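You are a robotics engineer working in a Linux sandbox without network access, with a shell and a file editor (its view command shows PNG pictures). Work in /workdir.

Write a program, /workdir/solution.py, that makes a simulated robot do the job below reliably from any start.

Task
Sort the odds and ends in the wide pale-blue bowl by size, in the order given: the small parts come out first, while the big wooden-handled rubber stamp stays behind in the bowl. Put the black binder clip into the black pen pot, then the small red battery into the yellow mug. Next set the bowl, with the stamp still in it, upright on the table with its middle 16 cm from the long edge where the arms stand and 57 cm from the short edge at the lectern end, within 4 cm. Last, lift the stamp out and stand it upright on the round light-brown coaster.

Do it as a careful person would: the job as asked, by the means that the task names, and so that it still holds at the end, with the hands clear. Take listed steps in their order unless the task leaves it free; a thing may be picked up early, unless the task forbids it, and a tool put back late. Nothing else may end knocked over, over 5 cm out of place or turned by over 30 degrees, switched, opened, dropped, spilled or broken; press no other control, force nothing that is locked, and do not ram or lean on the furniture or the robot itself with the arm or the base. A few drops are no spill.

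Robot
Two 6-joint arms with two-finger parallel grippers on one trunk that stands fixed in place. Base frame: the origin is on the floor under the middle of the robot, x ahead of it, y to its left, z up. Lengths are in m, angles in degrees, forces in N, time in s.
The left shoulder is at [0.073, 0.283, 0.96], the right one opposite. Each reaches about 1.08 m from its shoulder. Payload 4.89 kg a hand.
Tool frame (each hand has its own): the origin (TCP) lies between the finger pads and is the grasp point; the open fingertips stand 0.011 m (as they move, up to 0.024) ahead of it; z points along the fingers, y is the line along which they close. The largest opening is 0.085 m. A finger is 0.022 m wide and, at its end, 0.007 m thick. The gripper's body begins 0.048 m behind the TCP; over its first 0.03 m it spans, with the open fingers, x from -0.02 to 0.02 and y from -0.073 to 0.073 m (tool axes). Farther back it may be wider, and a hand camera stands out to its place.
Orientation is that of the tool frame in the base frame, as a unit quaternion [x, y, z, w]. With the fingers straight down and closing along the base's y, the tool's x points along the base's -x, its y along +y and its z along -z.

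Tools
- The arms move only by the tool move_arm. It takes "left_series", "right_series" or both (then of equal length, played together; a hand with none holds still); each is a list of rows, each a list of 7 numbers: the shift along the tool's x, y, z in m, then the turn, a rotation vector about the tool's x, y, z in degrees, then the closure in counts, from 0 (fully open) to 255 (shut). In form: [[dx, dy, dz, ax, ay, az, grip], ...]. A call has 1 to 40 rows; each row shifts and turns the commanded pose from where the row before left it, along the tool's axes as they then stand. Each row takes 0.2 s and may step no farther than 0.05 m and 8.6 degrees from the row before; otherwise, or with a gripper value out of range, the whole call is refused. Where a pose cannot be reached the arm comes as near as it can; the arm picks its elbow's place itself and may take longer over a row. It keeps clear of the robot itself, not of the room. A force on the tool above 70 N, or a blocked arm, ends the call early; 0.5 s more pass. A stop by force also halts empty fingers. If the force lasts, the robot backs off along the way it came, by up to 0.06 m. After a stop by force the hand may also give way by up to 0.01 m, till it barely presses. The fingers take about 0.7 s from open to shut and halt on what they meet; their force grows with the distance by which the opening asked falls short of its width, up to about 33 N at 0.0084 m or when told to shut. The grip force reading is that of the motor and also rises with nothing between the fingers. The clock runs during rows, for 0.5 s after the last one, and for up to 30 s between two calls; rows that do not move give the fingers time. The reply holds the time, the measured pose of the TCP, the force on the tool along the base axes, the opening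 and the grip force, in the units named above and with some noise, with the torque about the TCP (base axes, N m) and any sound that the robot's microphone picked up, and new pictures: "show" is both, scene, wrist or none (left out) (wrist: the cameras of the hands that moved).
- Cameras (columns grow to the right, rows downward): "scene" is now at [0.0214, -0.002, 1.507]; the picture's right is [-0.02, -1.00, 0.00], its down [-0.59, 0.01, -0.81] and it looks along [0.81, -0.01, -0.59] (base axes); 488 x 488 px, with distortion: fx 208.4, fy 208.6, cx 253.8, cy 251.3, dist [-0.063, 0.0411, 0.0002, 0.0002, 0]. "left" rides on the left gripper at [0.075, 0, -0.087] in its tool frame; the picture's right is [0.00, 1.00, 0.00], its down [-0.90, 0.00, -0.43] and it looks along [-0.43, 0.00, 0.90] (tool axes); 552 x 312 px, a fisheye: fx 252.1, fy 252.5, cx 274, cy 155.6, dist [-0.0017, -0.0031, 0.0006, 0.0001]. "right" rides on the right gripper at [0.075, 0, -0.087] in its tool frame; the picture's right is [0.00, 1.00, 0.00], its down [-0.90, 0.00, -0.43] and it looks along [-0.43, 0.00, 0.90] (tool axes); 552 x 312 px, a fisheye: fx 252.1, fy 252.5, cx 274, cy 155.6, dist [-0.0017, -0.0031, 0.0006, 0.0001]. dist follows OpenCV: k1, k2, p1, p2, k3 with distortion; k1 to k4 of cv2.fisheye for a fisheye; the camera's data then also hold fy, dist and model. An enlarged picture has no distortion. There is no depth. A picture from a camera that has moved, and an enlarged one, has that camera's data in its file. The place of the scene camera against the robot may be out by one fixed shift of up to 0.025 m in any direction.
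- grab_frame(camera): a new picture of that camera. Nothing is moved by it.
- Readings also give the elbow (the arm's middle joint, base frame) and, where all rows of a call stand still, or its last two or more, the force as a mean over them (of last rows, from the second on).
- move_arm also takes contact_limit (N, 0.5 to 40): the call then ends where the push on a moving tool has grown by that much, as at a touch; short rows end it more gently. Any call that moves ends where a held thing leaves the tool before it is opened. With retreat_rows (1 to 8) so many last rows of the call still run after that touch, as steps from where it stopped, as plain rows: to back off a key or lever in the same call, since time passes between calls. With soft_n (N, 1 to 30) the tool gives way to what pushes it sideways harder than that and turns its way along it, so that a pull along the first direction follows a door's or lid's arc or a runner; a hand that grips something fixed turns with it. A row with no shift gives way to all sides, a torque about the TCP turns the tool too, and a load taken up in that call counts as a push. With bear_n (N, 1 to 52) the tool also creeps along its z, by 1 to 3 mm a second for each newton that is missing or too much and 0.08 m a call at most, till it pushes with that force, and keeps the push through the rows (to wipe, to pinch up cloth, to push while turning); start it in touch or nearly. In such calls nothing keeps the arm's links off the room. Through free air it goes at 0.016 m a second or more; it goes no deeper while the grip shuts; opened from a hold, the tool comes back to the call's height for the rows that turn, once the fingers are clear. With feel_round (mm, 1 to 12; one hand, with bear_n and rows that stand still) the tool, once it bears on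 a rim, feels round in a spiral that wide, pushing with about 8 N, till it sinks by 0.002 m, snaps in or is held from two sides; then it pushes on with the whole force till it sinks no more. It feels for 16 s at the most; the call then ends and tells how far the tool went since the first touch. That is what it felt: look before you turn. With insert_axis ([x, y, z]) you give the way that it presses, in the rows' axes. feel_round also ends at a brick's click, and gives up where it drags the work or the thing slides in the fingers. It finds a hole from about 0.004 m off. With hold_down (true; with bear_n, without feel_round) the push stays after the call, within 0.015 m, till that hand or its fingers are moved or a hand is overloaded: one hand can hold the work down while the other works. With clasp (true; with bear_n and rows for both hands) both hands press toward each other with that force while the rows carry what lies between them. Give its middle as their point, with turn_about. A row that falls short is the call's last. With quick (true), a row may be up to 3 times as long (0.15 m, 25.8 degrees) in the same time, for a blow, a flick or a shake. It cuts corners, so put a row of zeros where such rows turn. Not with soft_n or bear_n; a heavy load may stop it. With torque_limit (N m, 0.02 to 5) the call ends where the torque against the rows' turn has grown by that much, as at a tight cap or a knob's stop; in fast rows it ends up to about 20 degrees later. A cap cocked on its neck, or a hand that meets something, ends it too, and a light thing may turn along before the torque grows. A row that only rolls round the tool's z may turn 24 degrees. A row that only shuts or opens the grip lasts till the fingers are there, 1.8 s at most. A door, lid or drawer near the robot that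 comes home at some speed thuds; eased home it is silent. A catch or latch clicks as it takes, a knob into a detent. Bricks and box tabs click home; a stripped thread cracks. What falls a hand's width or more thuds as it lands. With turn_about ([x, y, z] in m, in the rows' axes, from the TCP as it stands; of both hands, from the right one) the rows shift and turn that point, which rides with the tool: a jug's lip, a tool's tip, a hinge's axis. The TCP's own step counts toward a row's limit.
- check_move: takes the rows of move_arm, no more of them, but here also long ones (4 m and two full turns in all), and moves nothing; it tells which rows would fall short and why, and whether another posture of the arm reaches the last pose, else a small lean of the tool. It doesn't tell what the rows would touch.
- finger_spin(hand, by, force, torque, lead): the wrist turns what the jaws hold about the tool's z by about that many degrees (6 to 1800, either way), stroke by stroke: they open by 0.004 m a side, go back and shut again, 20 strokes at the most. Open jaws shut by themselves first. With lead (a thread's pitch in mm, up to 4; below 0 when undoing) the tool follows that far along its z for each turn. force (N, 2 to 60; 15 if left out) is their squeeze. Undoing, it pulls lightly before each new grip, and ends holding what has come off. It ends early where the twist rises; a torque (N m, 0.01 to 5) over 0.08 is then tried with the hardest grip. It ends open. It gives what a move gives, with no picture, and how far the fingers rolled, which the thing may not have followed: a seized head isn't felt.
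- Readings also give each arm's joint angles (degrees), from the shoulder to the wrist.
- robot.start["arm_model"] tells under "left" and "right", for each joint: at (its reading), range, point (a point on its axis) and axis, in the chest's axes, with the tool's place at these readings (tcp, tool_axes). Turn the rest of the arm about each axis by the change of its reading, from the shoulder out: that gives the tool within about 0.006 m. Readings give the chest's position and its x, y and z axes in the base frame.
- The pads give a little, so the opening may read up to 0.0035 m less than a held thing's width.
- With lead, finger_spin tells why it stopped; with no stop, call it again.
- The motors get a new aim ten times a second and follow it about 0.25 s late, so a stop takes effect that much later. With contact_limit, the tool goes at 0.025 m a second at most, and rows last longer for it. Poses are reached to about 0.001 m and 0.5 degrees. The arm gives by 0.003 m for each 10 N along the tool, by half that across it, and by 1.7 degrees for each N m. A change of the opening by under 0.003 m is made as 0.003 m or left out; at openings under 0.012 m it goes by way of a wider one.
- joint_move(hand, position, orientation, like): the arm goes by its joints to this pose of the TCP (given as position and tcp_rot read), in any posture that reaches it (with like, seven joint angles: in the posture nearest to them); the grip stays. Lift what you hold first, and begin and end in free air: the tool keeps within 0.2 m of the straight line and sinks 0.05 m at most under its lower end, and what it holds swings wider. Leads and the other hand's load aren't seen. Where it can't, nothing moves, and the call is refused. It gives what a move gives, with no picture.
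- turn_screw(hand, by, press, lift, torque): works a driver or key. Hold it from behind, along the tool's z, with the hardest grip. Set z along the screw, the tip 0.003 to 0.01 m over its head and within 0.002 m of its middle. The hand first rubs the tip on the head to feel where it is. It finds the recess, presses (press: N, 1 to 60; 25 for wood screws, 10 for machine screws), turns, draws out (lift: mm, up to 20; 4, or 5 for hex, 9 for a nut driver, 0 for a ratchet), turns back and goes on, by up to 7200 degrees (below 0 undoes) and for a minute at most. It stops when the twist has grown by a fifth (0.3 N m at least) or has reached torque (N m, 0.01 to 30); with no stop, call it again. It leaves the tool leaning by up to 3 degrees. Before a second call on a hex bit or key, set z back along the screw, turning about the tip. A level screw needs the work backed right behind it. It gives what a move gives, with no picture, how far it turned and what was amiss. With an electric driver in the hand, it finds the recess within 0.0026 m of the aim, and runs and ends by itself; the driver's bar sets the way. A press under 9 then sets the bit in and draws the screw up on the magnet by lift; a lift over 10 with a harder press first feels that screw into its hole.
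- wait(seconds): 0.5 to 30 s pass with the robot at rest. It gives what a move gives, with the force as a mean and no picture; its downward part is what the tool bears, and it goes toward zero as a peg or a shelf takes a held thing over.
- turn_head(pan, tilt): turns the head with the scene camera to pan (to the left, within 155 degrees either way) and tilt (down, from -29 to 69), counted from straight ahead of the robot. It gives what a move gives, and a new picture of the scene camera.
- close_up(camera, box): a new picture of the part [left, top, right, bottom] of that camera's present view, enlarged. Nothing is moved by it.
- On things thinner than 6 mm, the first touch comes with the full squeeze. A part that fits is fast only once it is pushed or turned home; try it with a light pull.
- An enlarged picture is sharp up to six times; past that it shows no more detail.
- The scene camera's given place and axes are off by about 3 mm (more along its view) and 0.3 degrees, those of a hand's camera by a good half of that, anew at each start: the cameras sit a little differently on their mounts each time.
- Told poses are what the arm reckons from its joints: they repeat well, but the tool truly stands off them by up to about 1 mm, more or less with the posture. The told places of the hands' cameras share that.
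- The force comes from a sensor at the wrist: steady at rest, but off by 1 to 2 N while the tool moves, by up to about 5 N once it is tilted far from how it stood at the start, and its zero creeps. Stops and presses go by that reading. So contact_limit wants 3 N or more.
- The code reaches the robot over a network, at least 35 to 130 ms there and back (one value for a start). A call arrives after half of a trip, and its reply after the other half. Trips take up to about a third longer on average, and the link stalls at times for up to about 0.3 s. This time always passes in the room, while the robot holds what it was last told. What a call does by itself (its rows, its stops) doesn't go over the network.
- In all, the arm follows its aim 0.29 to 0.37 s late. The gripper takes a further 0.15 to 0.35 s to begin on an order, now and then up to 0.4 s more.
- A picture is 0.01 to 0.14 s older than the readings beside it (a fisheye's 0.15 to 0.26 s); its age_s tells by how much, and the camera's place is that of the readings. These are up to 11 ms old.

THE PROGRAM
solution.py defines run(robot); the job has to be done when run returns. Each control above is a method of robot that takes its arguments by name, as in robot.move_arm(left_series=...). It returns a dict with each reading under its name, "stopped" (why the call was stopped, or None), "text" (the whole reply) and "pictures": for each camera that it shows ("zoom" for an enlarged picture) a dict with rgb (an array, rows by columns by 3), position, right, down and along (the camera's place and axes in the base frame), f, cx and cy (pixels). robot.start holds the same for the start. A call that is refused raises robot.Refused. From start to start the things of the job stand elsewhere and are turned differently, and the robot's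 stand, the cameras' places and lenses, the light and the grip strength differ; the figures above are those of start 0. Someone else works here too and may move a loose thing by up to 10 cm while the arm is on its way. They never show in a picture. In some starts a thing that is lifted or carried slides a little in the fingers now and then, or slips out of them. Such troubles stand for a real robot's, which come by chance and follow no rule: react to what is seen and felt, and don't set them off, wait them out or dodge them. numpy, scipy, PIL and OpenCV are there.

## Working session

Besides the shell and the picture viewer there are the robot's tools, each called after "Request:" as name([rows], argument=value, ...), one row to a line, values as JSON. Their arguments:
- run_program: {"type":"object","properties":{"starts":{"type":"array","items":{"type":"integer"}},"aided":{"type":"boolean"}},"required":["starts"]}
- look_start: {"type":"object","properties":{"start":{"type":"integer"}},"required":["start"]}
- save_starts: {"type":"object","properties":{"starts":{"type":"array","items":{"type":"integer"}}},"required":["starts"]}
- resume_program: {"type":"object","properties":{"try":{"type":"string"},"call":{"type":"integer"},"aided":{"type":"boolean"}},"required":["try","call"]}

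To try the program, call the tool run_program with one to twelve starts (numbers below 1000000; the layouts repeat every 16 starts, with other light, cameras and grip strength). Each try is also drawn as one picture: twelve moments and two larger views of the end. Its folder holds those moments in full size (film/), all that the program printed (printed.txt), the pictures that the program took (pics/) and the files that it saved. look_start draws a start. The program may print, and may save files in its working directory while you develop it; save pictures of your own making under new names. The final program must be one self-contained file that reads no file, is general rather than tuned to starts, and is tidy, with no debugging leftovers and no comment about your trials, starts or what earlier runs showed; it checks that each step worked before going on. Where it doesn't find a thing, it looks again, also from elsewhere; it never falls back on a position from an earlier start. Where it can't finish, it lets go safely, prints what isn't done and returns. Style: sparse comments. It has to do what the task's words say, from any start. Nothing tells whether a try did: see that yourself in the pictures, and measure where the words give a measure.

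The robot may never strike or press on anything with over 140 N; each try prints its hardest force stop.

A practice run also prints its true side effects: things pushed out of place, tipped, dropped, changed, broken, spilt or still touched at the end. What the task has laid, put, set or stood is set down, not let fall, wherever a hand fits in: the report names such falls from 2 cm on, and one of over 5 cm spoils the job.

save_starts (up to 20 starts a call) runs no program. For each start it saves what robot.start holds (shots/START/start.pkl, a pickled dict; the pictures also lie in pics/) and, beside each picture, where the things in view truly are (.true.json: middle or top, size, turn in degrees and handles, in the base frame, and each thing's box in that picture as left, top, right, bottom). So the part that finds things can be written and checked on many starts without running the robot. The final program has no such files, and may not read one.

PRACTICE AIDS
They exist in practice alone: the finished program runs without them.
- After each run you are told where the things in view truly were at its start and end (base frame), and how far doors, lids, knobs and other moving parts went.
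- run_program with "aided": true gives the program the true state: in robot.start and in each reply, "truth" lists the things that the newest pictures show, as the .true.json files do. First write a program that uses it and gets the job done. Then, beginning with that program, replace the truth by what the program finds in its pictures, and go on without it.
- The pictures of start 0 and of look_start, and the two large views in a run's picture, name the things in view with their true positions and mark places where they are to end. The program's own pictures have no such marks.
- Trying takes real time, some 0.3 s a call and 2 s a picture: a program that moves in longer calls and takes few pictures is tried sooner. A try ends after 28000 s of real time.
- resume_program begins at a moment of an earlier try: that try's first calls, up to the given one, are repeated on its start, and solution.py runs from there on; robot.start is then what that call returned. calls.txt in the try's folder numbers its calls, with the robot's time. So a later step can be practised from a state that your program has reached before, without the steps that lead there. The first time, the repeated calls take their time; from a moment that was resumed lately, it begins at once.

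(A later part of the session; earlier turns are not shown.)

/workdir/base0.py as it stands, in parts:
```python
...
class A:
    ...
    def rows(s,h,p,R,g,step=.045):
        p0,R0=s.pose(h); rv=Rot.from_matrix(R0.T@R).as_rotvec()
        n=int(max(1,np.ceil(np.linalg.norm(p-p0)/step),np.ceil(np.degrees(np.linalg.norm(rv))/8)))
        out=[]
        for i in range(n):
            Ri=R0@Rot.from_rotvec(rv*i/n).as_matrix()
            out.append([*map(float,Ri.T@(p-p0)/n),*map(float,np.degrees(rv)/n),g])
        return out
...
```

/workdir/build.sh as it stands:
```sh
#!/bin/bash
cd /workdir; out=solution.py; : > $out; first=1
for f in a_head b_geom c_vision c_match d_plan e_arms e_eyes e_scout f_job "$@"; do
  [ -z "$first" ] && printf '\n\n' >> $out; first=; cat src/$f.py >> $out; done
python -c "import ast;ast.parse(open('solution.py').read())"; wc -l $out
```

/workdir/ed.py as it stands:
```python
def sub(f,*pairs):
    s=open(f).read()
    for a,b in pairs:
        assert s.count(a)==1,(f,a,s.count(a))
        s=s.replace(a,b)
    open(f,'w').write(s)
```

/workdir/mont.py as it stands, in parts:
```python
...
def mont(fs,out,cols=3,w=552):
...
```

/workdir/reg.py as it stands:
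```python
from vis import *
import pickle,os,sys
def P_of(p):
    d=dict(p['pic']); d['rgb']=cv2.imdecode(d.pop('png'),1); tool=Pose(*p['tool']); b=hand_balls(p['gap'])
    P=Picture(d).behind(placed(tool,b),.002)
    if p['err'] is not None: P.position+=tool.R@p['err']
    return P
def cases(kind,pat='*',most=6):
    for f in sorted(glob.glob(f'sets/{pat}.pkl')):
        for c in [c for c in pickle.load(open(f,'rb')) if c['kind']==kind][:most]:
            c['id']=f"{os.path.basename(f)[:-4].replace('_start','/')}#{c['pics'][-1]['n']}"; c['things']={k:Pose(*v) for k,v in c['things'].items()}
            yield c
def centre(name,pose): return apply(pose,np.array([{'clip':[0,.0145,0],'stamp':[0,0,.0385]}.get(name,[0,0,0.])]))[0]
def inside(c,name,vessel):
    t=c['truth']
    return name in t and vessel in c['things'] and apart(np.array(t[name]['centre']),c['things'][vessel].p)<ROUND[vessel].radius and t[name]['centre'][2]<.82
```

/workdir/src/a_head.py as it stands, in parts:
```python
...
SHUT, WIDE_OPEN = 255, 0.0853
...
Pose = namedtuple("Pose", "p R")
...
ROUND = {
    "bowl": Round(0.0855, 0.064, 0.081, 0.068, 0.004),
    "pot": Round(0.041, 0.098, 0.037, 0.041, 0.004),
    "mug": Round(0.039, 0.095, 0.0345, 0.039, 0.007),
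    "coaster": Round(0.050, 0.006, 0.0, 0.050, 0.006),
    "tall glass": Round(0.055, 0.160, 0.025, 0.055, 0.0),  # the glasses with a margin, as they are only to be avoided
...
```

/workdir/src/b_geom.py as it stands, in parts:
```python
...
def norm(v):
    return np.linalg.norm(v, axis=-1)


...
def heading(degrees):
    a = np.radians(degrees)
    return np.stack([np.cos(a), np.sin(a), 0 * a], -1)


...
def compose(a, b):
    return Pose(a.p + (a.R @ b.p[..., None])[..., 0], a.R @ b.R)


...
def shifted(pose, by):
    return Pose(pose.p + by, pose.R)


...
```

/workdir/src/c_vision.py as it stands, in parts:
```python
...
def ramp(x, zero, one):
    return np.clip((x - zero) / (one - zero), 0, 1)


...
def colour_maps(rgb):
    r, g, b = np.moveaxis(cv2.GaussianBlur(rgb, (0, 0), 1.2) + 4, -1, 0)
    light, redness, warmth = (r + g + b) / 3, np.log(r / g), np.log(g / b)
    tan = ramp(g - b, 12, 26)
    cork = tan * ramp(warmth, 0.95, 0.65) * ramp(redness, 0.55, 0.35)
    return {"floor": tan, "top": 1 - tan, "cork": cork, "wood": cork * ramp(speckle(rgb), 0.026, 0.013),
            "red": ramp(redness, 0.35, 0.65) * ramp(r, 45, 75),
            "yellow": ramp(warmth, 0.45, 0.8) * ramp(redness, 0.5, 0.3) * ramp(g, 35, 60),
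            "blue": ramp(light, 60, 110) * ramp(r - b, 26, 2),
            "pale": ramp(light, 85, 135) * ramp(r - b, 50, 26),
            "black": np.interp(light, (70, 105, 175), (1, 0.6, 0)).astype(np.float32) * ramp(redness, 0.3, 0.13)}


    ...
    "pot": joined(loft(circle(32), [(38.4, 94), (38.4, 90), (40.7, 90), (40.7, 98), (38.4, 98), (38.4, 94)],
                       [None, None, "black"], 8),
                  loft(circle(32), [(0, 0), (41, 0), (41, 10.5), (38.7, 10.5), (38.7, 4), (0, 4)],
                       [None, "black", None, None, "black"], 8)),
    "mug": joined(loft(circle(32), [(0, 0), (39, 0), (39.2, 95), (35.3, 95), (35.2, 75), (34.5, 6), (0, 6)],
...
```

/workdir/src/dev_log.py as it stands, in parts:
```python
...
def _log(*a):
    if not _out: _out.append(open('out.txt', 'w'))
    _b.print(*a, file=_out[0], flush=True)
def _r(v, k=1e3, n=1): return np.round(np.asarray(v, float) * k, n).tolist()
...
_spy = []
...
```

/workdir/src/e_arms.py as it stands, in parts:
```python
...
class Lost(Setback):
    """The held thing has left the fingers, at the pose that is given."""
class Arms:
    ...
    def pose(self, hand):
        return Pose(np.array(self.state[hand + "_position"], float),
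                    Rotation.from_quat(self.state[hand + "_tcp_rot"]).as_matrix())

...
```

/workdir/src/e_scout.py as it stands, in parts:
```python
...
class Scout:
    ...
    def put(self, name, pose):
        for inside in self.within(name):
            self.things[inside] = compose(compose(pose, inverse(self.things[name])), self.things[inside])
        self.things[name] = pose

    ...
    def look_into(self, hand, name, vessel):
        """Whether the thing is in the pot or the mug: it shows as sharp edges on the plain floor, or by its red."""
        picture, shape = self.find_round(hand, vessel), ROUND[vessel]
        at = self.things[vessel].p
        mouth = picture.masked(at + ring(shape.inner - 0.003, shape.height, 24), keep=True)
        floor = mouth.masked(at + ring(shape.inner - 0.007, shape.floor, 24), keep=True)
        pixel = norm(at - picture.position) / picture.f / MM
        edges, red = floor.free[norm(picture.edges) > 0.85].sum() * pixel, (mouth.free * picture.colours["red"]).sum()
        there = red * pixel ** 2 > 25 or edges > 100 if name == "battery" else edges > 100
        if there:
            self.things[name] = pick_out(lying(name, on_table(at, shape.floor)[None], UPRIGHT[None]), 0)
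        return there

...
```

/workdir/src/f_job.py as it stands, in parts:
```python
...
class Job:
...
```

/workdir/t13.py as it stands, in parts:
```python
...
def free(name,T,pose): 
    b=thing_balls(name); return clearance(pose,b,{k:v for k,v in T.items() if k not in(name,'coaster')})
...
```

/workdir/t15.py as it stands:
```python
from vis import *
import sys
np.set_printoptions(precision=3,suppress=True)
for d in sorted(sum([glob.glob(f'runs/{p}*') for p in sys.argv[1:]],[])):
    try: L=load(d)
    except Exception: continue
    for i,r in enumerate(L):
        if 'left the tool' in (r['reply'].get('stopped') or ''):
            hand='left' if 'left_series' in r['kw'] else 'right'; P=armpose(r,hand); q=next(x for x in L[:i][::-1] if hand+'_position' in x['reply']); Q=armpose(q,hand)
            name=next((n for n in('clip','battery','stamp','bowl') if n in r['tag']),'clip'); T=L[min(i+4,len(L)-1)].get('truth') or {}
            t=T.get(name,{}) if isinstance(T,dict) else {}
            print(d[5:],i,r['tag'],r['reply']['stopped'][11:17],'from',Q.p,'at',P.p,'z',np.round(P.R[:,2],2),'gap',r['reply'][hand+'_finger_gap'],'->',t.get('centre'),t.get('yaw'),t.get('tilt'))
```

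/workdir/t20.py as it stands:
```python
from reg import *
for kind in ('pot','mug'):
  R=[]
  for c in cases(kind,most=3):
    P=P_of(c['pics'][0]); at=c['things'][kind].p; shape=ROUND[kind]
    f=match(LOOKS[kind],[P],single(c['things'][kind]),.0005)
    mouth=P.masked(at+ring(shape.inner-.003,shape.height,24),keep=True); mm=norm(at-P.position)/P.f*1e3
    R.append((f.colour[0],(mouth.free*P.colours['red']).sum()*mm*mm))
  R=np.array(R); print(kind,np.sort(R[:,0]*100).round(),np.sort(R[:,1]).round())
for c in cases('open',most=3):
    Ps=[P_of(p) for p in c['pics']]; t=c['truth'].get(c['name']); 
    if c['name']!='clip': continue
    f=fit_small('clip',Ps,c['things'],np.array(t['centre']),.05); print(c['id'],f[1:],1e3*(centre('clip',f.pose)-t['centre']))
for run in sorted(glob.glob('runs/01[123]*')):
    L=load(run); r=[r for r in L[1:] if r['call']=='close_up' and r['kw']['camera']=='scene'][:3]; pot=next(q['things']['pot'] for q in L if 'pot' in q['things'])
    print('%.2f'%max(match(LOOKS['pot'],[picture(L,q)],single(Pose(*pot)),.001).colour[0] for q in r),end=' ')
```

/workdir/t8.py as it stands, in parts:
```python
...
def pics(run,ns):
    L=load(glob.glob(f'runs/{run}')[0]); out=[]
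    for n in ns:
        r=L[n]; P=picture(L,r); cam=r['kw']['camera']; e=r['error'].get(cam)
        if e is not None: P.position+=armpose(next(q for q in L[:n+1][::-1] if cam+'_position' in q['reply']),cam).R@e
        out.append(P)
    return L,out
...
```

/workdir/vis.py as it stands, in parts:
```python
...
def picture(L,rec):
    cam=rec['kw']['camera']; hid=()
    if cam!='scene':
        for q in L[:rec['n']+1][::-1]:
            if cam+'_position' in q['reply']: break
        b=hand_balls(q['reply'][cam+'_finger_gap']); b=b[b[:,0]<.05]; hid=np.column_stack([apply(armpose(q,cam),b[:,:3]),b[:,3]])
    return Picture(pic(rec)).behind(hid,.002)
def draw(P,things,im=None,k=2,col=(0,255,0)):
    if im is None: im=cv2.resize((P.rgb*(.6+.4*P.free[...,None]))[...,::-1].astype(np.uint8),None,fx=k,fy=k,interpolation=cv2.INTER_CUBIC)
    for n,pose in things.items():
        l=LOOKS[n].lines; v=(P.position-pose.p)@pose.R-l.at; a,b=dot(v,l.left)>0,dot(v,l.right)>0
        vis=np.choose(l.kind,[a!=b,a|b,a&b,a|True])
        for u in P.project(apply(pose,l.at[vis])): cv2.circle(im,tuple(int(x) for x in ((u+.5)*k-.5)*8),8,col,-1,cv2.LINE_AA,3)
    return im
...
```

```bash
cd /workdir && PYTHONPATH=. python - <<'E'
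from ed import sub
sub('src/c_vision.py',
('''    cork = tan * ramp(warmth, 0.95, 0.65) * ramp(redness, 0.55, 0.35)
''','''    cork = tan * ramp(warmth, 0.95, 0.65) * ramp(redness, 0.55, 0.35)
    dark = ramp(light, 175, 110) * ramp(redness, 0.3, 0.13)
'''),
('''"black": np.interp(light, (70, 105, 175), (1, 0.6, 0)).astype(np.float32) * ramp(redness, 0.3, 0.13)}''','''"dark": dark, "black": dark * (0.6 + 0.4 * ramp(light, 105, 70))}'''),
('''[None, None, "black"], 8),''','''[None, None, "dark"], 8),'''),
('''[None, "black", None, None, "black"], 8)),''','''[None, "dark", None, None, "dark"], 8)),'''))
sub('src/e_scout.py',
('''        edges, red = floor.free[norm(picture.edges) > 0.85].sum() * pixel, (mouth.free * picture.colours["red"]).sum()
        there = red * pixel ** 2 > 25 or edges > 100 if name == "battery" else edges > 100
''','''        edges = floor.free[norm(picture.edges) > 0.85].sum() * pixel
        red = (mouth.free * picture.colours["red"]).sum() * pixel ** 2
        there = edges > 100 or (name == "battery" and red > 25)
'''))
E
python t20.py | head -3; cat t13.py; python t15.py 012 013 2>&1 | tail -30
```

```text
pot [ 77.  78.  80.  85.  85.  86.  87.  91.  93.  97.  97.  97.  98.  98.  98.  98.  99.  99.  99.  99. 100. 100. 100. 100. 100. 100. 100. 100. 100. 100. 100.
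 100. 100. 100. 100. 100. 100. 100. 100. 100. 100. 100. 100.] [0. 0. 0. 0. 0. 0. 0. 0. 0. 0. 0. 0. 0. 0. 0. 0. 0. 0. 0. 0. 0. 0. 0. 0. 0. 0. 0. 0. 0. 0. 0. 0. 0. 0. 0. 0. 0. 0. 1. 4. 6. 8. 8.]
mug [84. 85. 88. 95. 95. 95. 95. 96. 96. 96. 96. 96. 96. 97. 97. 97. 97. 97. 97. 97. 97. 97. 97. 97. 97. 97. 97. 97. 97. 97. 97. 97. 98. 98. 98. 98. 98. 98. 98.] [  0.   0.   0.   0.   0.   0.   0.   0.   0.   0.   0.   0.   0.   0.   0.   0.   0.   0.   0.   0. 288. 309. 353. 387. 400. 401. 421. 422. 429. 432. 442.
# offline feasibility of fallen things at random places
from vis import *
import sys
for f in ['e_arms','e_eyes','e_scout','f_job']: exec(open(f'/workdir/src/{f}.py').read())
def job_of(s):
    J=Job.__new__(Job); J.scout=Scout.__new__(Scout); T=J.things=J.scout.things=dict(things_of(s)); J.missed=[]; b=T['bowl'].p.copy(); J.spare=b
    T['glass']=Pose(b+[-.14,.43,0],UPRIGHT); T['tall glass']=Pose(b+[.08,-.25,0],UPRIGHT); J.scout.table=Pose(b+[-.27,.78,0],UPRIGHT)
    return J,T,b
def free(name,T,pose): 
    b=thing_balls(name); return clearance(pose,b,{k:v for k,v in T.items() if k not in(name,'coaster')})
if __name__=='__main__':
  rng=np.random.default_rng(int(sys.argv[2])); name=sys.argv[1]
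  for i in range(int(sys.argv[3])):
    s=rng.integers(16); J,T,b=job_of(s); T.pop('clip')
    if name!='clip': T.pop('battery')
    if name=='stamp': T['bowl']=Pose(b+[-.11,.21,0],UPRIGHT)
    a,c=T['bowl'].p,T[TARGET[name]].p
    if name=='clip': T['battery']=things_of(s)['battery']
    while True:
        p=a+(c-a)*rng.uniform(0,1)+np.append(rng.normal(size=2)*.05,0); p[2]=floor_under(T,p)
        Rs=resting(name); R=turn(Z,rng.uniform(0,15))@Rs[rng.integers(24 if name=='stamp' else 0,len(Rs))]
        pose=pick_out(lying(name,p[None],R[None]),0)
        if free(name,T,pose)>0 and not (name!='stamp' and apart(p,c)<.04) and apart(p,T['pot'].p)>.04: break
    T[name]=pose; t0=time.time(); steps=[]
    for k in range(4):
        aim,g=J.plan(name,TARGET[name]); target=aim.target; sc=0
        if g is None: steps.append('NONE'); break
        held=compose(inverse(g.pose),T[name]); pl=plan_placing(name,g,held,T,aim)
        steps.append('%s %s w%d (%.1f) %d/%d'%(target,g.hand[0],g.width*1e3,g.score,angle(g.pose.R[:,2],-Z),angle(pl.pose.R[:,2],-Z))); T[name]=compose(pl.pose,held)
        if target==TARGET[name]: break
    print(s,np.round(p[:2],2).tolist(),'tilt %d'%angle(R[:,2],Z),'in' if apart(p,a)<.08 else '','cl %d'%(free(name,T,pose)*1e3),' | '.join(steps),'%.0fs'%(time.time()-t0),flush=True)
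012_start22 26 insert  row 5  from [0.919 0.417 0.903] at [0.918 0.417 0.85 ] z [-0.  0. -1.] gap 0.002 -> [0.909, 0.426, 0.779] -58.0 97
012_start22 46 take battery row 6  from [0.841 0.012 0.781] at [0.841 0.007 0.863] z [ 0.    0.07 -1.  ] gap 0.0 -> [0.841, 0.026, 0.761] 0.0 90
012_start22 102 deliver stamp coaster row 14 from [0.776 0.256 0.901] at [1.016 0.122 0.865] z [ 0.47 -0.33 -0.82] gap 0.0 -> [1.093, 0.204, 0.774] -178.0 105
012_start23 32 deliver clip pot row 9  from [0.8   0.147 0.878] at [0.819 0.43  0.903] z [ 0.01 -0.02 -1.  ] gap 0.0036 -> [0.797, 0.397, 0.758] 5.0 0
012_start23 68 take battery row 6  from [0.793 0.06  0.782] at [0.798 0.056 0.864] z [-0.07  0.07 -1.  ] gap 0.0 -> [0.785, 0.066, 0.761] 7.0 90
012_start23 127 deliver stamp coaster row 12 from [0.713 0.32  0.901] at [0.873 0.253 0.899] z [-0.01 -0.17 -0.99] gap 0.0 -> [0.845, 0.398, 0.765] -27.0 90
012_start29 46 take battery row 9  from [0.792 0.013 0.782] at [0.799 0.005 0.881] z [-0.07  0.07 -0.99] gap 0.0 -> [0.788, 0.028, 0.761] -117.0 90
013_start29 94 deliver stamp row 5  from [0.827 0.222 0.844] at [0.892 0.195 0.823] z [ 0.37 -0.08 -0.92] gap 0.0 -> [0.829, 0.225, 0.788] 5.0 0
```

```bash
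cd /workdir && cat > src/dev_fault.py <<'E'
_DROPS = ['clip', 'battery', 'bowl', 'stamp']; _SHIFTS = []; _SALT = 1
_fault = {}
_send = Arms.send
def _send2(self, hand, rows, **options):
    load = self.load[hand]; rng = _fault['rng']
    if load and load.name in _fault['drops'] and _spy[0].tag.startswith('deliver') and not options and len(rows) > 6:
        k = int(rng.integers(3, len(rows) - 2)); _fault['drops'].remove(load.name)
        wide = int(SHUT * (1 - (load.gap + (0.03 if load.name == 'bowl' else 0.012)) / WIDE_OPEN))
        _log('   FAULT drop', load.name, k, len(rows))
        self.state = self.robot.move_arm(**{hand + '_series': rows[:k - 2] + [r[:6] + [wide] for r in rows[k - 2:k + 1]] + [[0] * 6 + [wide]] * 2})
        self.load[hand] = None
        raise Lost(compose(self.pose(hand), load.held))
    return _send(self, hand, rows, **options)
Arms.send = _send2
_plan = Job.plan
def _plan2(self, name, target):
    for n in (name, target):
        if n in _fault['shifts']:
            _fault['shifts'].remove(n); rng = _fault['rng']
            by = heading(rng.uniform(0, 360)) * (rng.uniform(.03, .1) if n in ROUND else rng.uniform(.005, .03))
            _log('   FAULT shift', n, _r(by)); self.scout.put(n, shifted(self.things[n], by)); break
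    return _plan(self, name, target)
Job.plan = _plan2
_run2 = run
def run(robot):
    seed = int(abs(robot.start['pictures']['scene']['position'][0]) * 1e5 + robot.start['pictures']['scene']['f'] * 10) + _SALT
    _fault.update(rng=np.random.default_rng(seed), drops=list(_DROPS), shifts=list(_SHIFTS))
    _run2(robot)
E
./build.sh dev_log dev_fault
```

```text
1607 solution.py
```

Request:
run_program(starts=[0,1,2,3,5,6], aided=true)

```text
start 0: the program ran to its end; ended at 199 s after 102 calls; force stops 0; side effects: none; picture: runs/014_start0/film.png
truly, at the start (base frame, m): binder clip middle [0.85, 0.038, 0.762], turned -1.0 degrees; pen pot middle [0.936, 0.173, 0.799], turned -68.0 degrees; rechargeable cell middle [0.841, -0.016, 0.761], turned 0.0 degrees; mug middle [0.743, -0.335, 0.797], turned -32.0 degrees; rinsing bowl middle [0.85, 0.0, 0.783], turned 0.0 degrees; meeting table top [0.94, -0.243, 0.75], turned 0.0 degrees; rubber stamp middle [0.881, -0.005, 0.792], turned 0.0 degrees; coaster middle [1.028, 0.041, 0.753], turned -114.0 degrees; water glass middle [0.71, 0.43, 0.81], turned 0.0 degrees; agenda middle [0.71, 0.582, 0.75], its own corners [[0.612, 0.499, 0.751], [0.821, 0.517, 0.75], [0.808, 0.665, 0.75], [0.599, 0.647, 0.75]], 100% lying open; sugar sachet middle [0.865, 0.525, 0.752], turned -35.0 degrees
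truly, at the end (base frame, m): binder clip middle [0.906, 0.129, 0.752], turned -146.0 degrees; pen pot middle [0.936, 0.173, 0.799], turned -68.0 degrees; rechargeable cell middle [0.841, -0.016, 0.761], turned 0.0 degrees; mug middle [0.743, -0.335, 0.797], turned -32.0 degrees; rinsing bowl middle [0.85, 0.0, 0.783], turned 0.0 degrees; meeting table top [0.94, -0.243, 0.75], turned 0.0 degrees; rubber stamp middle [0.881, -0.005, 0.792], turned 0.0 degrees; coaster middle [1.028, 0.041, 0.753], turned -114.0 degrees; water glass middle [0.71, 0.43, 0.81], turned 0.0 degrees
truly, parts that move: phone stopwatch key slides from 0 (shut) to 1 (open) mm: -0 at the start, -0 to -0 on the way, -0 at the end; speech length dial turns from 0 (shut) to 180 (open) degrees: 0 at the start, 0 to 0 on the way, 0 at the end; timer power switch slides from 0 (shut) to 12 (open) mm: 0 at the start, 0 to 0 on the way, 0 at the end; reset key slides from 0 (shut) to 2 (open) mm: -0 at the start, -0 to -0 on the way, -0 at the end
Stopped: the clip could not be moved.
Not done: the binder clip is not in the pen pot; the battery is not in the mug; the bowl is not in its place; the stamp does not stand on the coaster.

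start 1: the program ran to its end; ended at 545 s after 221 calls; force stops 0; side effects: none; picture: runs/014_start1/film.png
truly, at the start (base frame, m): binder clip middle [0.85, 0.038, 0.762], turned -1.0 degrees; pen pot middle [0.936, 0.223, 0.799], turned -140.0 degrees; rechargeable cell middle [0.841, -0.016, 0.761], turned 0.0 degrees; mug middle [0.777, -0.301, 0.797], turned -142.0 degrees; rinsing bowl middle [0.85, 0.0, 0.783], turned 0.0 degrees; meeting table top [0.94, -0.243, 0.75], turned 0.0 degrees; rubber stamp middle [0.881, -0.005, 0.792], turned 0.0 degrees; coaster middle [1.032, 0.036, 0.753], turned 173.0 degrees; water glass middle [0.71, 0.43, 0.81], turned 0.0 degrees
truly, at the end (base frame, m): binder clip middle [0.936, 0.231, 0.779], turned -64.0 degrees; pen pot middle [0.936, 0.223, 0.799], turned -140.0 degrees; rechargeable cell middle [0.878, -0.05, 0.761], turned -53.0 degrees; mug middle [0.777, -0.301, 0.797], turned -142.0 degrees; rinsing bowl middle [0.847, -0.006, 0.783], turned 0.0 degrees; meeting table top [0.94, -0.243, 0.75], turned 0.0 degrees; rubber stamp middle [0.878, -0.011, 0.792], turned -1.0 degrees; coaster middle [1.032, 0.036, 0.753], turned 173.0 degrees; water glass middle [0.71, 0.43, 0.81], turned 0.0 degrees
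truly, parts that move: phone stopwatch key slides from 0 (shut) to 1 (open) mm: -0 at the start, -0 to -0 on the way, -0 at the end; speech length dial turns from 0 (shut) to 180 (open) degrees: 0 at the start, 0 to 0 on the way, 0 at the end
Stopped: the battery could not be moved.
Not done: the battery is not in the mug; the bowl is not in its place; the stamp does not stand on the coaster.

start 2: the program ran to its end; ended at 448 s after 181 calls; force stops 0; side effects: none; picture: runs/014_start2/film.png
truly, at the start (base frame, m): binder clip middle [0.8, 0.088, 0.762], turned -1.0 degrees; pen pot middle [0.968, 0.235, 0.799], turned -48.0 degrees; rechargeable cell middle [0.791, 0.034, 0.761], turned 0.0 degrees; mug middle [0.644, -0.323, 0.797], turned -44.0 degrees; rinsing bowl middle [0.8, 0.05, 0.783], turned 0.0 degrees; meeting table top [0.89, -0.192, 0.75], turned 0.0 degrees; rubber stamp middle [0.831, 0.045, 0.792], turned 0.0 degrees; coaster middle [0.97, 0.101, 0.753], turned 71.0 degrees; water glass middle [0.66, 0.48, 0.81], turned 0.0 degrees
truly, at the end (base frame, m): binder clip middle [0.96, 0.216, 0.779], turned -31.0 degrees; pen pot middle [0.968, 0.235, 0.799], turned -48.0 degrees; mug middle [0.644, -0.323, 0.797], turned -44.0 degrees; rinsing bowl middle [0.695, 0.261, 0.783], turned -14.0 degrees; meeting table top [0.89, -0.192, 0.75], turned 0.0 degrees; rubber stamp middle [0.97, 0.1, 0.794], turned 60.0 degrees; coaster middle [0.97, 0.101, 0.753], turned 71.0 degrees; water glass middle [0.66, 0.48, 0.81], turned 0.0 degrees; agenda middle [0.66, 0.632, 0.75], its own corners [[0.562, 0.549, 0.751], [0.771, 0.567, 0.75], [0.758, 0.715, 0.75], [0.549, 0.697, 0.75]], 100% lying open
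truly, parts that move: phone stopwatch key slides from 0 (shut) to 1 (open) mm: -0 at the start, -0 to -0 on the way, -0 at the end; speech length dial turns from 0 (shut) to 180 (open) degrees: 0 at the start, 0 to 0 on the way, 0 at the end; start and stop key slides from 0 (shut) to 2 (open) mm: -0 at the start, -0 to -0 on the way, -0 at the end; reset key slides from 0 (shut) to 2 (open) mm: -0 at the start, -0 to -0 on the way, -0 at the end; timer power switch slides from 0 (shut) to 12 (open) mm: 0 at the start, 0 to 0 on the way, 0 at the end
All done.

start 3: the program ran to its end; ended at 190 s after 102 calls; force stops 0; side effects: none; picture: runs/014_start3/film.png
truly, at the start (base frame, m): binder clip middle [0.75, 0.138, 0.762], turned -1.0 degrees; pen pot middle [0.837, 0.418, 0.799], turned 93.0 degrees; rechargeable cell middle [0.741, 0.084, 0.761], turned 0.0 degrees; mug middle [0.669, -0.093, 0.797], turned -98.0 degrees; rinsing bowl middle [0.75, 0.1, 0.783], turned 0.0 degrees; meeting table top [0.84, -0.143, 0.75], turned 0.0 degrees; rubber stamp middle [0.781, 0.095, 0.792], turned 0.0 degrees; coaster middle [0.931, 0.188, 0.753], turned -173.0 degrees; tall glass middle [0.83, -0.15, 0.825], turned 0.0 degrees; water glass middle [0.61, 0.53, 0.81], turned 0.0 degrees
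truly, at the end (base frame, m): binder clip middle [0.802, 0.367, 0.758], turned 78.0 degrees; pen pot middle [0.837, 0.418, 0.799], turned 93.0 degrees; rechargeable cell middle [0.741, 0.084, 0.761], turned 0.0 degrees; mug middle [0.669, -0.093, 0.797], turned -98.0 degrees; rinsing bowl middle [0.75, 0.1, 0.783], turned 0.0 degrees; meeting table top [0.84, -0.143, 0.75], turned 0.0 degrees; rubber stamp middle [0.781, 0.095, 0.792], turned 0.0 degrees; coaster middle [0.931, 0.188, 0.753], turned -173.0 degrees; water glass middle [0.61, 0.53, 0.81], turned 0.0 degrees; bell plunger middle [0.6, -0.75, 0.809], slid to -0.0 (shut 0.0, open 0.006); agenda middle [0.61, 0.682, 0.75], its own corners [[0.512, 0.599, 0.751], [0.721, 0.617, 0.75], [0.708, 0.765, 0.75], [0.499, 0.747, 0.75]], 100% lying open
truly, parts that move: bell plunger slides from 0 (shut) to 6 (open) mm: -0 at the start, -0 to -0 on the way, -0 at the end; phone stopwatch key slides from 0 (shut) to 1 (open) mm: -0 at the start, -0 to -0 on the way, -0 at the end; speech length dial turns from 0 (shut) to 180 (open) degrees: 0 at the start, 0 to 0 on the way, 0 at the end; start and stop key slides from 0 (shut) to 2 (open) mm: -0 at the start, -0 to -0 on the way, -0 at the end; timer power switch slides from 0 (shut) to 12 (open) mm: 0 at the start, 0 to 0 on the way, 0 at the end; reset key slides from 0 (shut) to 2 (open) mm: -0 at the start, -0 to -0 on the way, -0 at the end
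Stopped: the clip could not be moved.
Not done: the binder clip is not in the pen pot; the battery is not in the mug; the bowl is not in its place; the stamp does not stand on the coaster.

start 5: the program ran to its end; ended at 567 s after 241 calls; force stops 0; side effects: none; picture: runs/014_start5/film.png
truly, at the start (base frame, m): binder clip middle [0.75, 0.138, 0.762], turned -1.0 degrees; pen pot middle [0.852, 0.378, 0.799], turned -176.0 degrees; rechargeable cell middle [0.741, 0.084, 0.761], turned 0.0 degrees; mug middle [0.535, -0.025, 0.797], turned 114.0 degrees; rinsing bowl middle [0.75, 0.1, 0.783], turned 0.0 degrees; meeting table top [0.84, -0.143, 0.75], turned 0.0 degrees; rubber stamp middle [0.781, 0.095, 0.792], turned 0.0 degrees; coaster middle [0.938, 0.244, 0.753], turned -81.0 degrees; water glass middle [0.61, 0.53, 0.81], turned 0.0 degrees
truly, at the end (base frame, m): binder clip middle [0.845, 0.38, 0.762], turned 49.0 degrees; pen pot middle [0.85, 0.376, 0.799], turned -175.0 degrees; rechargeable cell middle [0.545, -0.04, 0.764], turned -10.0 degrees; mug middle [0.535, -0.025, 0.797], turned 114.0 degrees; rinsing bowl middle [0.643, 0.308, 0.783], turned -20.0 degrees; meeting table top [0.84, -0.143, 0.75], turned 0.0 degrees; rubber stamp middle [0.94, 0.244, 0.794], turned 120.0 degrees; coaster middle [0.938, 0.244, 0.753], turned -81.0 degrees; water glass middle [0.61, 0.53, 0.81], turned 0.0 degrees; bell plunger middle [0.6, -0.75, 0.809], slid to -0.0 (shut 0.0, open 0.006); agenda middle [0.61, 0.682, 0.75], its own corners [[0.512, 0.599, 0.751], [0.721, 0.617, 0.75], [0.708, 0.765, 0.75], [0.499, 0.747, 0.75]], 100% lying open
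truly, parts that move: bell plunger slides from 0 (shut) to 6 (open) mm: -0 at the start, -0 to -0 on the way, -0 at the end; phone stopwatch key slides from 0 (shut) to 1 (open) mm: -0 at the start, -0 to -0 on the way, -0 at the end; speech length dial turns from 0 (shut) to 180 (open) degrees: 0 at the start, 0 to 0 on the way, 0 at the end; start and stop key slides from 0 (shut) to 2 (open) mm: -0 at the start, -0 to -0 on the way, -0 at the end; timer power switch slides from 0 (shut) to 12 (open) mm: 0 at the start, 0 to 0 on the way, 0 at the end
All done.

start 6: the program ran to its end; ended at 213 s after 100 calls; force stops 0; side effects: pen pot tipped; pen pot was pushed out of place; picture: runs/014_start6/film.png
truly, at the start (base frame, m): binder clip middle [0.85, 0.088, 0.762], turned -1.0 degrees; pen pot middle [0.92, 0.419, 0.799], turned 22.0 degrees; rechargeable cell middle [0.841, 0.034, 0.761], turned 0.0 degrees; mug middle [0.634, -0.315, 0.797], turned -11.0 degrees; rinsing bowl middle [0.85, 0.05, 0.783], turned 0.0 degrees; meeting table top [0.94, -0.192, 0.75], turned 0.0 degrees; rubber stamp middle [0.881, 0.045, 0.792], turned 0.0 degrees; coaster middle [1.021, 0.105, 0.753], turned -41.0 degrees; water glass middle [0.71, 0.48, 0.81], turned 0.0 degrees
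truly, at the end (base frame, m): binder clip middle [0.815, 0.467, 0.782], turned -124.0 degrees; pen pot middle [0.804, 0.474, 0.789], turned 57.0 degrees; rechargeable cell middle [0.841, 0.034, 0.761], turned 0.0 degrees; mug middle [0.634, -0.315, 0.797], turned -11.0 degrees; rinsing bowl middle [0.85, 0.05, 0.783], turned 0.0 degrees; meeting table top [0.94, -0.192, 0.75], turned 0.0 degrees; rubber stamp middle [0.881, 0.045, 0.792], turned 0.0 degrees; coaster middle [1.021, 0.105, 0.753], turned -41.0 degrees; water glass middle [0.71, 0.48, 0.81], turned 0.0 degrees
truly, parts that move: phone stopwatch key slides from 0 (shut) to 1 (open) mm: -0 at the start, -0 to -0 on the way, -0 at the end; speech length dial turns from 0 (shut) to 180 (open) degrees: 0 at the start, 0 to 0 on the way, 0 at the end; start and stop key slides from 0 (shut) to 2 (open) mm: -0 at the start, -0 to -0 on the way, -0 at the end; reset key slides from 0 (shut) to 2 (open) mm: -0 at the start, -0 to -0 on the way, -0 at the end; timer power switch slides from 0 (shut) to 12 (open) mm: 0 at the start, 0 to 0 on the way, 0 at the end; orange microphone switch slides from 0 (shut) to 10 (open) mm: -0 at the start, -0 to -0 on the way, -0 at the end; bell plunger slides from 0 (shut) to 6 (open) mm: -0 at the start, -0 to -0 on the way, -0 at the end
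Stopped: the pot is not to be seen.
Not done: the binder clip is not in the pen pot; the battery is not in the mug; the bowl is not in its place; the stamp does not stand on the coaster.
```

```bash
cd /workdir && for s in 0 3 6; do echo "=== $s"; awk '/FAULT/{f=1} f' runs/014_start$s/out.txt | cut -c1-170 | head -42; done
```

```text
=== 0
   FAULT drop clip 6 12
   ~ truth clip [0.852, 0.051, 0.86] -> [0.906, 0.129, 0.752] -146.0 166 call 27
   ~ 27 heard: thud
   !! deliver clip Lost 
 66.0 #27 fell clip
 66.0 #27 back_off 
 68.4 #29 look_into left clip pot
 68.4 #29 find_round left pot
       31 pot ok  0.74 0.95 [0.938, 0.173, 0.75]  err [1.8, -0.4]
       33 clip ok  0.45 0.82 [0.915, 0.119, 0.763] tilt 101 err [7.4, -8.2, 25.3]
 74.8 #33 look_at left clip
       37 clip ok  0.49 0.59 [0.914, 0.119, 0.758] tilt 0 err [0.5, 1.7, 6.5]
    -> choose clip pot NONE cpu 0.2
    -> choose clip bowl NONE cpu 0.4
 81.1 #37 back_off 
 81.1 #37 look_into left clip pot
 81.1 #37 find_round left pot
       39 pot ok  0.74 0.90 [0.938, 0.173, 0.75]  err [1.8, -0.3]
       41 clip ok  0.54 0.87 [0.915, 0.119, 0.763] tilt 101 err [7.4, -8.1, 25.3]
 88.9 #41 look_at left clip
       45 clip ok  0.46 0.62 [0.915, 0.119, 0.758] tilt 0 err [0.6, 1.8, 6.5]
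    -> choose clip pot NONE cpu 0.2
    -> choose clip bowl NONE cpu 0.4
 95.2 #45 back_off 
 95.2 #45 look_into left clip pot
 95.2 #45 find_round left pot
       47 pot ok  0.74 0.93 [0.938, 0.173, 0.75]  err [1.7, -0.2]
       49 clip ok  0.52 0.83 [0.915, 0.119, 0.763] tilt 101 err [7.8, -7.7, 25.3]
102.8 #49 look_at left clip
       53 clip ok  0.49 0.62 [0.915, 0.119, 0.758] tilt 0 err [0.6, 1.7, 6.5]
    -> choose clip pot NONE cpu 0.2
    -> choose clip bowl NONE cpu 0.4
109.2 #53 back_off 
109.2 #53 look_into left clip pot
109.2 #53 find_round left pot
       55 pot ok  0.74 0.94 [0.938, 0.173, 0.75]  err [1.7, -0.3]
       57 clip ok  0.51 0.85 [0.915, 0.119, 0.763] tilt 101 err [7.7, -7.8, 25.3]
116.9 #57 look_at left clip
       61 clip ok  0.47 0.63 [0.915, 0.119, 0.758] tilt 0 err [0.6, 1.6, 6.5]
    -> choose clip pot NONE cpu 0.2
    -> choose clip bowl NONE cpu 0.4
123.1 #61 back_off 
=== 3
   FAULT drop clip 12 18
   ~ truth clip [0.751, 0.144, 0.86] -> [0.802, 0.367, 0.758] 78.0 0 call 27
   ~ 27 heard: thud
   !! deliver clip Lost 
 68.0 #27 fell clip
 68.0 #27 back_off 
 70.7 #29 look_into left clip pot
 70.7 #29 find_round left pot
       31 pot ok  0.69 1.00 [0.838, 0.421, 0.75]  err [1.1, 2.6]
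       33 clip ok  0.58 0.99 [0.816, 0.366, 0.758] tilt 0 err [0.1, 1.4, 0.5]
 75.0 #33 look_at left clip
       37 clip ok  0.57 0.86 [0.817, 0.366, 0.758] tilt 0 err [0.6, 1.7, 0.5]
    -> choose clip pot NONE cpu 0.2
    -> choose clip bowl NONE cpu 0.5
 80.8 #37 back_off 
 80.8 #37 look_into left clip pot
 80.8 #37 find_round left pot
       39 pot ok  0.66 1.00 [0.838, 0.421, 0.75]  err [0.9, 2.5]
       41 clip ok  0.62 0.99 [0.816, 0.366, 0.758] tilt 0 err [-0.0, 2.6, 0.5]
 88.0 #41 look_at left clip
       45 clip ok  0.57 0.87 [0.817, 0.366, 0.758] tilt 0 err [0.8, 1.6, 0.5]
    -> choose clip pot NONE cpu 0.2
    -> choose clip bowl NONE cpu 0.5
 94.0 #45 back_off 
 94.0 #45 look_into left clip pot
 94.0 #45 find_round left pot
       47 pot ok  0.68 1.00 [0.838, 0.421, 0.75]  err [1.0, 2.6]
       49 clip ok  0.60 0.99 [0.816, 0.366, 0.758] tilt 0 err [0.2, 2.6, 0.5]
101.4 #49 look_at left clip
       53 clip ok  0.55 0.83 [0.817, 0.366, 0.758] tilt 0 err [0.4, 1.8, 0.5]
    -> choose clip pot NONE cpu 0.2
    -> choose clip bowl NONE cpu 0.5
107.3 #53 back_off 
107.3 #53 look_into left clip pot
107.3 #53 find_round left pot
       55 pot ok  0.68 1.00 [0.838, 0.42, 0.75]  err [0.8, 2.5]
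       57 clip ok  0.65 1.00 [0.816, 0.366, 0.758] tilt 0 err [0.1, 2.4, 0.5]
114.5 #57 look_at left clip
       61 clip ok  0.55 0.88 [0.817, 0.366, 0.758] tilt 0 err [0.5, 1.6, 0.5]
    -> choose clip pot NONE cpu 0.2
    -> choose clip bowl NONE cpu 0.5
120.3 #61 back_off 
=== 6
   FAULT drop clip 12 20
   ~ truth clip [0.852, 0.096, 0.861] -> [0.857, 0.324, 0.758] 52.0 0 call 24
   ~ 24 heard: thud
   !! deliver clip Lost 
 63.0 #24 fell clip
 63.0 #24 back_off 
       28 clip ok  0.57 1.00 [0.869, 0.314, 0.763] tilt 101 err [14.3, -11.9, 19.3]
 68.2 #28 look_at left clip
       32 clip ok  0.63 0.91 [0.866, 0.315, 0.762] tilt 1 err [-2.7, 0.3, 3.6]
    -> choose clip pot left score 6.6/-1.1 at [0.867, 0.315, 0.777] z [-0.07, 0.03, -1.0] w 0.032 cpu 0.8
 74.5 #32 take clip
 81.2 #34 unmoved left
       35 clip ok  0.59 0.95 [0.865, 0.315, 0.762] tilt 1 err [-3.2, 0.0, 3.6]
    shut 0.032
   ~ truth clip [0.856, 0.324, 0.758] -> [0.862, 0.321, 0.861] 53.0 0 call 38
 91.6 #38 deliver clip
   ~ truth clip [0.862, 0.321, 0.861] -> [0.916, 0.417, 0.885] 90.0 28 call 39
 94.7 #39 unmoved left
 94.7 #40 insert 
   ~ truth clip [0.916, 0.417, 0.885] -> [0.911, 0.42, 0.762] 131.0 0 call 41
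   ~ stopped 41 stopped in row 5 (left hand): the held thing left the tool; the commanded pose is now the measured one
   !! insert  Lost 
   !! deliver clip Lost 
 97.9 #41 fell clip
 97.9 #41 back_off 
   ~ truth clip [0.911, 0.42, 0.762] -> [0.911, 0.419, 0.82] 131.0 0 call 43
   ~ truth pot [0.921, 0.418, 0.799] -> [0.92, 0.417, 0.857] 21.0 0 call 43
   ~ truth clip [0.911, 0.419, 0.82] -> [0.817, 0.468, 0.782] -124.0 97 call 44
   ~ truth pot [0.92, 0.417, 0.857] -> [0.806, 0.475, 0.79] 56.0 90 call 44
103.4 #44 look_into left clip pot
103.4 #44 find_round left pot
   ~ truth pot [0.806, 0.475, 0.79] -> [0.804, 0.473, 0.789] 57.0 91 call 45
       46 pot NO  0.06 0.92 [0.825, 0.466, 0.75]  err [20.6, -6.8]
       48 pot NO  0.21 0.98 [0.754, 0.493, 0.75]  err [-49.7, 18.9]
       50 pot NO  0.11 0.93 [0.802, 0.463, 0.75]  err [-2.2, -10.9]
       52 pot NO  0.14 0.94 [0.798, 0.454, 0.75]  err [-6.3, -20.2]
       54 pot NO  0.11 0.95 [0.897, 0.344, 0.75]  err [92.5, -130.2]
       56 pot NO  0.17 0.94 [1.256, 0.659, 0.75]  err [452.1, 185.0]
       58 pot NO  0.22 0.90 [0.719, 0.517, 0.75]  err [-84.6, 42.7]
       60 pot NO  0.27 0.87 [0.716, 0.468, 0.75]  err [-87.7, -6.1]
       63 pot NO  0.08 0.95 [0.722, 0.176, 0.75]  err [-81.8, -298.1]
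       65 pot NO  0.16 0.94 [0.745, 0.766, 0.75]  err [-59.5, 291.7]
```

```bash
cd /workdir && awk '/FAULT/{f=1} f' runs/014_start1/out.txt | grep -v 'bowl ok\|pot ok\|stamp ok\|find_round' | cut -c1-150 | head -90; python - <<'E'
from reg import *
from t8 import pics
ims=[]
for run,ns in (('014_start0',[35,37]),('014_start3',[35,37])):
    L,Ps=pics(run,ns)
    for P in Ps: ims.append(draw(P,{k:Pose(*v) for k,v in L[ns[1]+1]['things'].items() if k in('clip',)},k=1))
L=load('runs/014_start1'); ns=[r['n'] for r in L if r['call']=='close_up'][-2:]; L,Ps=pics('014_start1',ns)
for P in Ps: ims.append(draw(P,{k:Pose(*v) for k,v in L[-1]['things'].items() if k in('battery',)},k=1))
mont(ims,'v/m.png',3,520)
E
```

```text
   FAULT drop clip 6 15
   ~ truth clip [0.852, 0.043, 0.86] -> [0.856, 0.115, 0.752] -91.0 166 call 25
   !! deliver clip Lost 
 61.0 #25 fell clip
 61.0 #25 back_off 
       29 clip ok  0.62 0.99 [0.87, 0.115, 0.758] tilt 0 err [-0.3, 0.6, 6.5]
 66.9 #29 look_at left clip
       33 clip ok  0.49 0.94 [0.87, 0.114, 0.758] tilt 0 err [-0.4, -0.3, 6.5]
    -> choose clip pot left score -3.3/-10.4 at [0.878, 0.119, 0.781] z [-0.08, -0.21, -0.98] w 0.032 cpu 0.4
    -> choose clip bowl NONE cpu 0.6
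 73.1 #33 take clip
 82.0 #35 unmoved left
       36 clip ok  0.56 0.91 [0.869, 0.114, 0.758] tilt 0 err [-1.4, -0.4, 6.5]
   ~ stopped 37 stopped in row 10 (left hand): the force on the tool changed by as much as was asked; the commanded pose now l
   !! take clip Setback 
 87.2 #37 back_off 
 91.2 #39 look_into_bowl left
       43 clip NO  0.17 0.78 [0.901, -0.029, 0.767] tilt 101 err [42.4, -142.3, 29.3]
       43 battery ok  0.51 0.68 [0.842, -0.018, 0.761] tilt 0 err [0.8, -1.6, 0.2]
       45 clip ok  0.59 0.99 [0.87, 0.112, 0.758] tilt 0 err [-0.5, -2.9, 6.5]
104.1 #45 look_at left clip
       49 clip ok  0.41 0.71 [0.869, 0.113, 0.758] tilt 0 err [-1.3, -1.5, 6.5]
    -> choose clip pot left score -5.1/-11.8 at [0.875, 0.118, 0.781] z [-0.07, -0.21, -0.98] w 0.032 cpu 0.5
    -> choose clip bowl NONE cpu 0.6
110.1 #49 take clip
117.8 #51 unmoved left
       52 clip ok  0.55 0.92 [0.869, 0.114, 0.758] tilt 0 err [-1.4, -0.8, 6.5]
   ~ stopped 53 stopped in row 10 (left hand): the force on the tool changed by as much as was asked; the commanded pose now l
   !! take clip Setback 
122.9 #53 back_off 
127.1 #55 look_into_bowl left
       59 clip NO  0.19 0.81 [0.901, -0.029, 0.767] tilt 101 err [43.1, -142.7, 29.3]
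       59 battery ok  0.49 0.67 [0.842, -0.019, 0.761] tilt 0 err [0.7, -0.7, 0.2]
       61 clip ok  0.58 0.98 [0.87, 0.113, 0.758] tilt 0 err [-0.5, -1.6, 6.5]
140.0 #61 look_at left clip
       65 clip ok  0.45 0.71 [0.869, 0.113, 0.758] tilt 0 err [-1.0, -1.5, 6.5]
    -> choose clip pot left score -3.3/-9.2 at [0.866, 0.118, 0.781] z [0.06, -0.21, -0.98] w 0.032 cpu 0.7
    -> choose clip bowl NONE cpu 1.1
146.0 #65 take clip
154.3 #67 unmoved left
       68 clip ok  0.64 0.78 [0.87, 0.114, 0.758] tilt 0 err [-0.9, -0.5, 6.5]
   ~ stopped 69 stopped in row 10 (left hand): the force on the tool changed by as much as was asked; the commanded pose now l
   !! take clip Setback 
159.4 #69 back_off 
163.4 #71 look_into_bowl left
       75 clip NO  0.21 0.83 [0.901, -0.031, 0.767] tilt 101 err [42.8, -143.9, 29.3]
       75 battery ok  0.50 0.70 [0.841, -0.02, 0.761] tilt 0 err [0.5, -1.7, 0.2]
       77 clip ok  0.58 0.95 [0.87, 0.112, 0.758] tilt 0 err [-0.3, -3.0, 6.5]
176.0 #77 look_at left clip
       81 clip ok  0.44 0.73 [0.869, 0.113, 0.758] tilt 0 err [-1.1, -1.5, 6.5]
    -> choose clip pot left score -3.5/-9.5 at [0.86, 0.118, 0.781] z [0.07, -0.21, -0.98] w 0.032 cpu 0.7
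    -> choose clip bowl NONE cpu 1.2
182.1 #81 take clip
190.8 #83 unmoved left
       84 clip ok  0.62 0.71 [0.87, 0.114, 0.758] tilt 0 err [-0.9, -0.7, 6.5]
   ~ stopped 85 stopped in row 10 (left hand): the force on the tool changed by as much as was asked; the commanded pose now l
   !! take clip Setback 
196.1 #85 back_off 
200.7 #87 look_into_bowl left
       91 clip NO  0.31 0.75 [0.897, -0.035, 0.773] tilt 105 err [33.8, -161.4, 14.0]
       91 battery ok  0.48 0.69 [0.842, -0.021, 0.761] tilt 0 err [0.9, -1.3, 0.2]
       93 clip ok  0.55 0.98 [0.87, 0.113, 0.758] tilt 0 err [-0.9, -1.4, 6.5]
213.1 #93 look_at left clip
       97 clip ok  0.46 0.77 [0.869, 0.113, 0.758] tilt 0 err [-1.1, -1.5, 6.5]
    -> choose clip pot left score -4.5/-10.5 at [0.867, 0.118, 0.781] z [-0.07, -0.21, -0.98] w 0.032 cpu 0.6
    -> choose clip bowl NONE cpu 1.0
219.0 #97 take clip
227.1 #99 unmoved left
       100 clip ok  0.63 0.85 [0.869, 0.114, 0.758] tilt 0 err [-1.4, -0.5, 6.5]
   ~ stopped 101 stopped in row 10 (left hand): the force on the tool changed by as much as was asked; the commanded pose now l
   !! take clip Setback 
232.3 #101 back_off 
236.8 #103 look_into_bowl left
       107 clip NO  0.19 0.76 [0.901, -0.033, 0.767] tilt 101 err [42.9, -146.5, 29.3]
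       107 battery ok  0.50 0.67 [0.842, -0.022, 0.761] tilt 0 err [0.8, -0.9, 0.2]
       109 clip ok  0.55 1.00 [0.87, 0.113, 0.758] tilt 0 err [-0.7, -1.3, 6.5]
249.7 #109 look_at left clip
       113 clip ok  0.48 0.80 [0.869, 0.113, 0.758] tilt 0 err [-1.1, -1.3, 6.5]
    -> choose clip pot left score -5.5/-11.5 at [0.86, 0.118, 0.781] z [0.07, -0.21, -0.98] w 0.032 cpu 0.7
    -> choose clip bowl NONE cpu 1.3
255.9 #113 take clip
264.8 #115 unmoved left
       116 clip ok  0.63 0.74 [0.87, 0.114, 0.758] tilt 0 err [-0.8, -0.9, 6.5]
   ~ stopped 117 stopped in row 10 (left hand): the force on the tool changed by as much as was asked; the commanded pose now l
   !! take clip Setback 
270.1 #117 back_off 
274.1 #119 look_into_bowl left
       123 clip NO  0.30 0.81 [0.898, -0.038, 0.767] tilt 105 err [34.5, -164.1, 10.9]
       123 battery ok  0.50 0.68 [0.842, -0.022, 0.761] tilt 0 err [0.8, -1.5, 0.2]
       125 clip ok  0.57 1.00 [0.87, 0.112, 0.758] tilt 0 err [-0.5, -3.0, 6.5]
```

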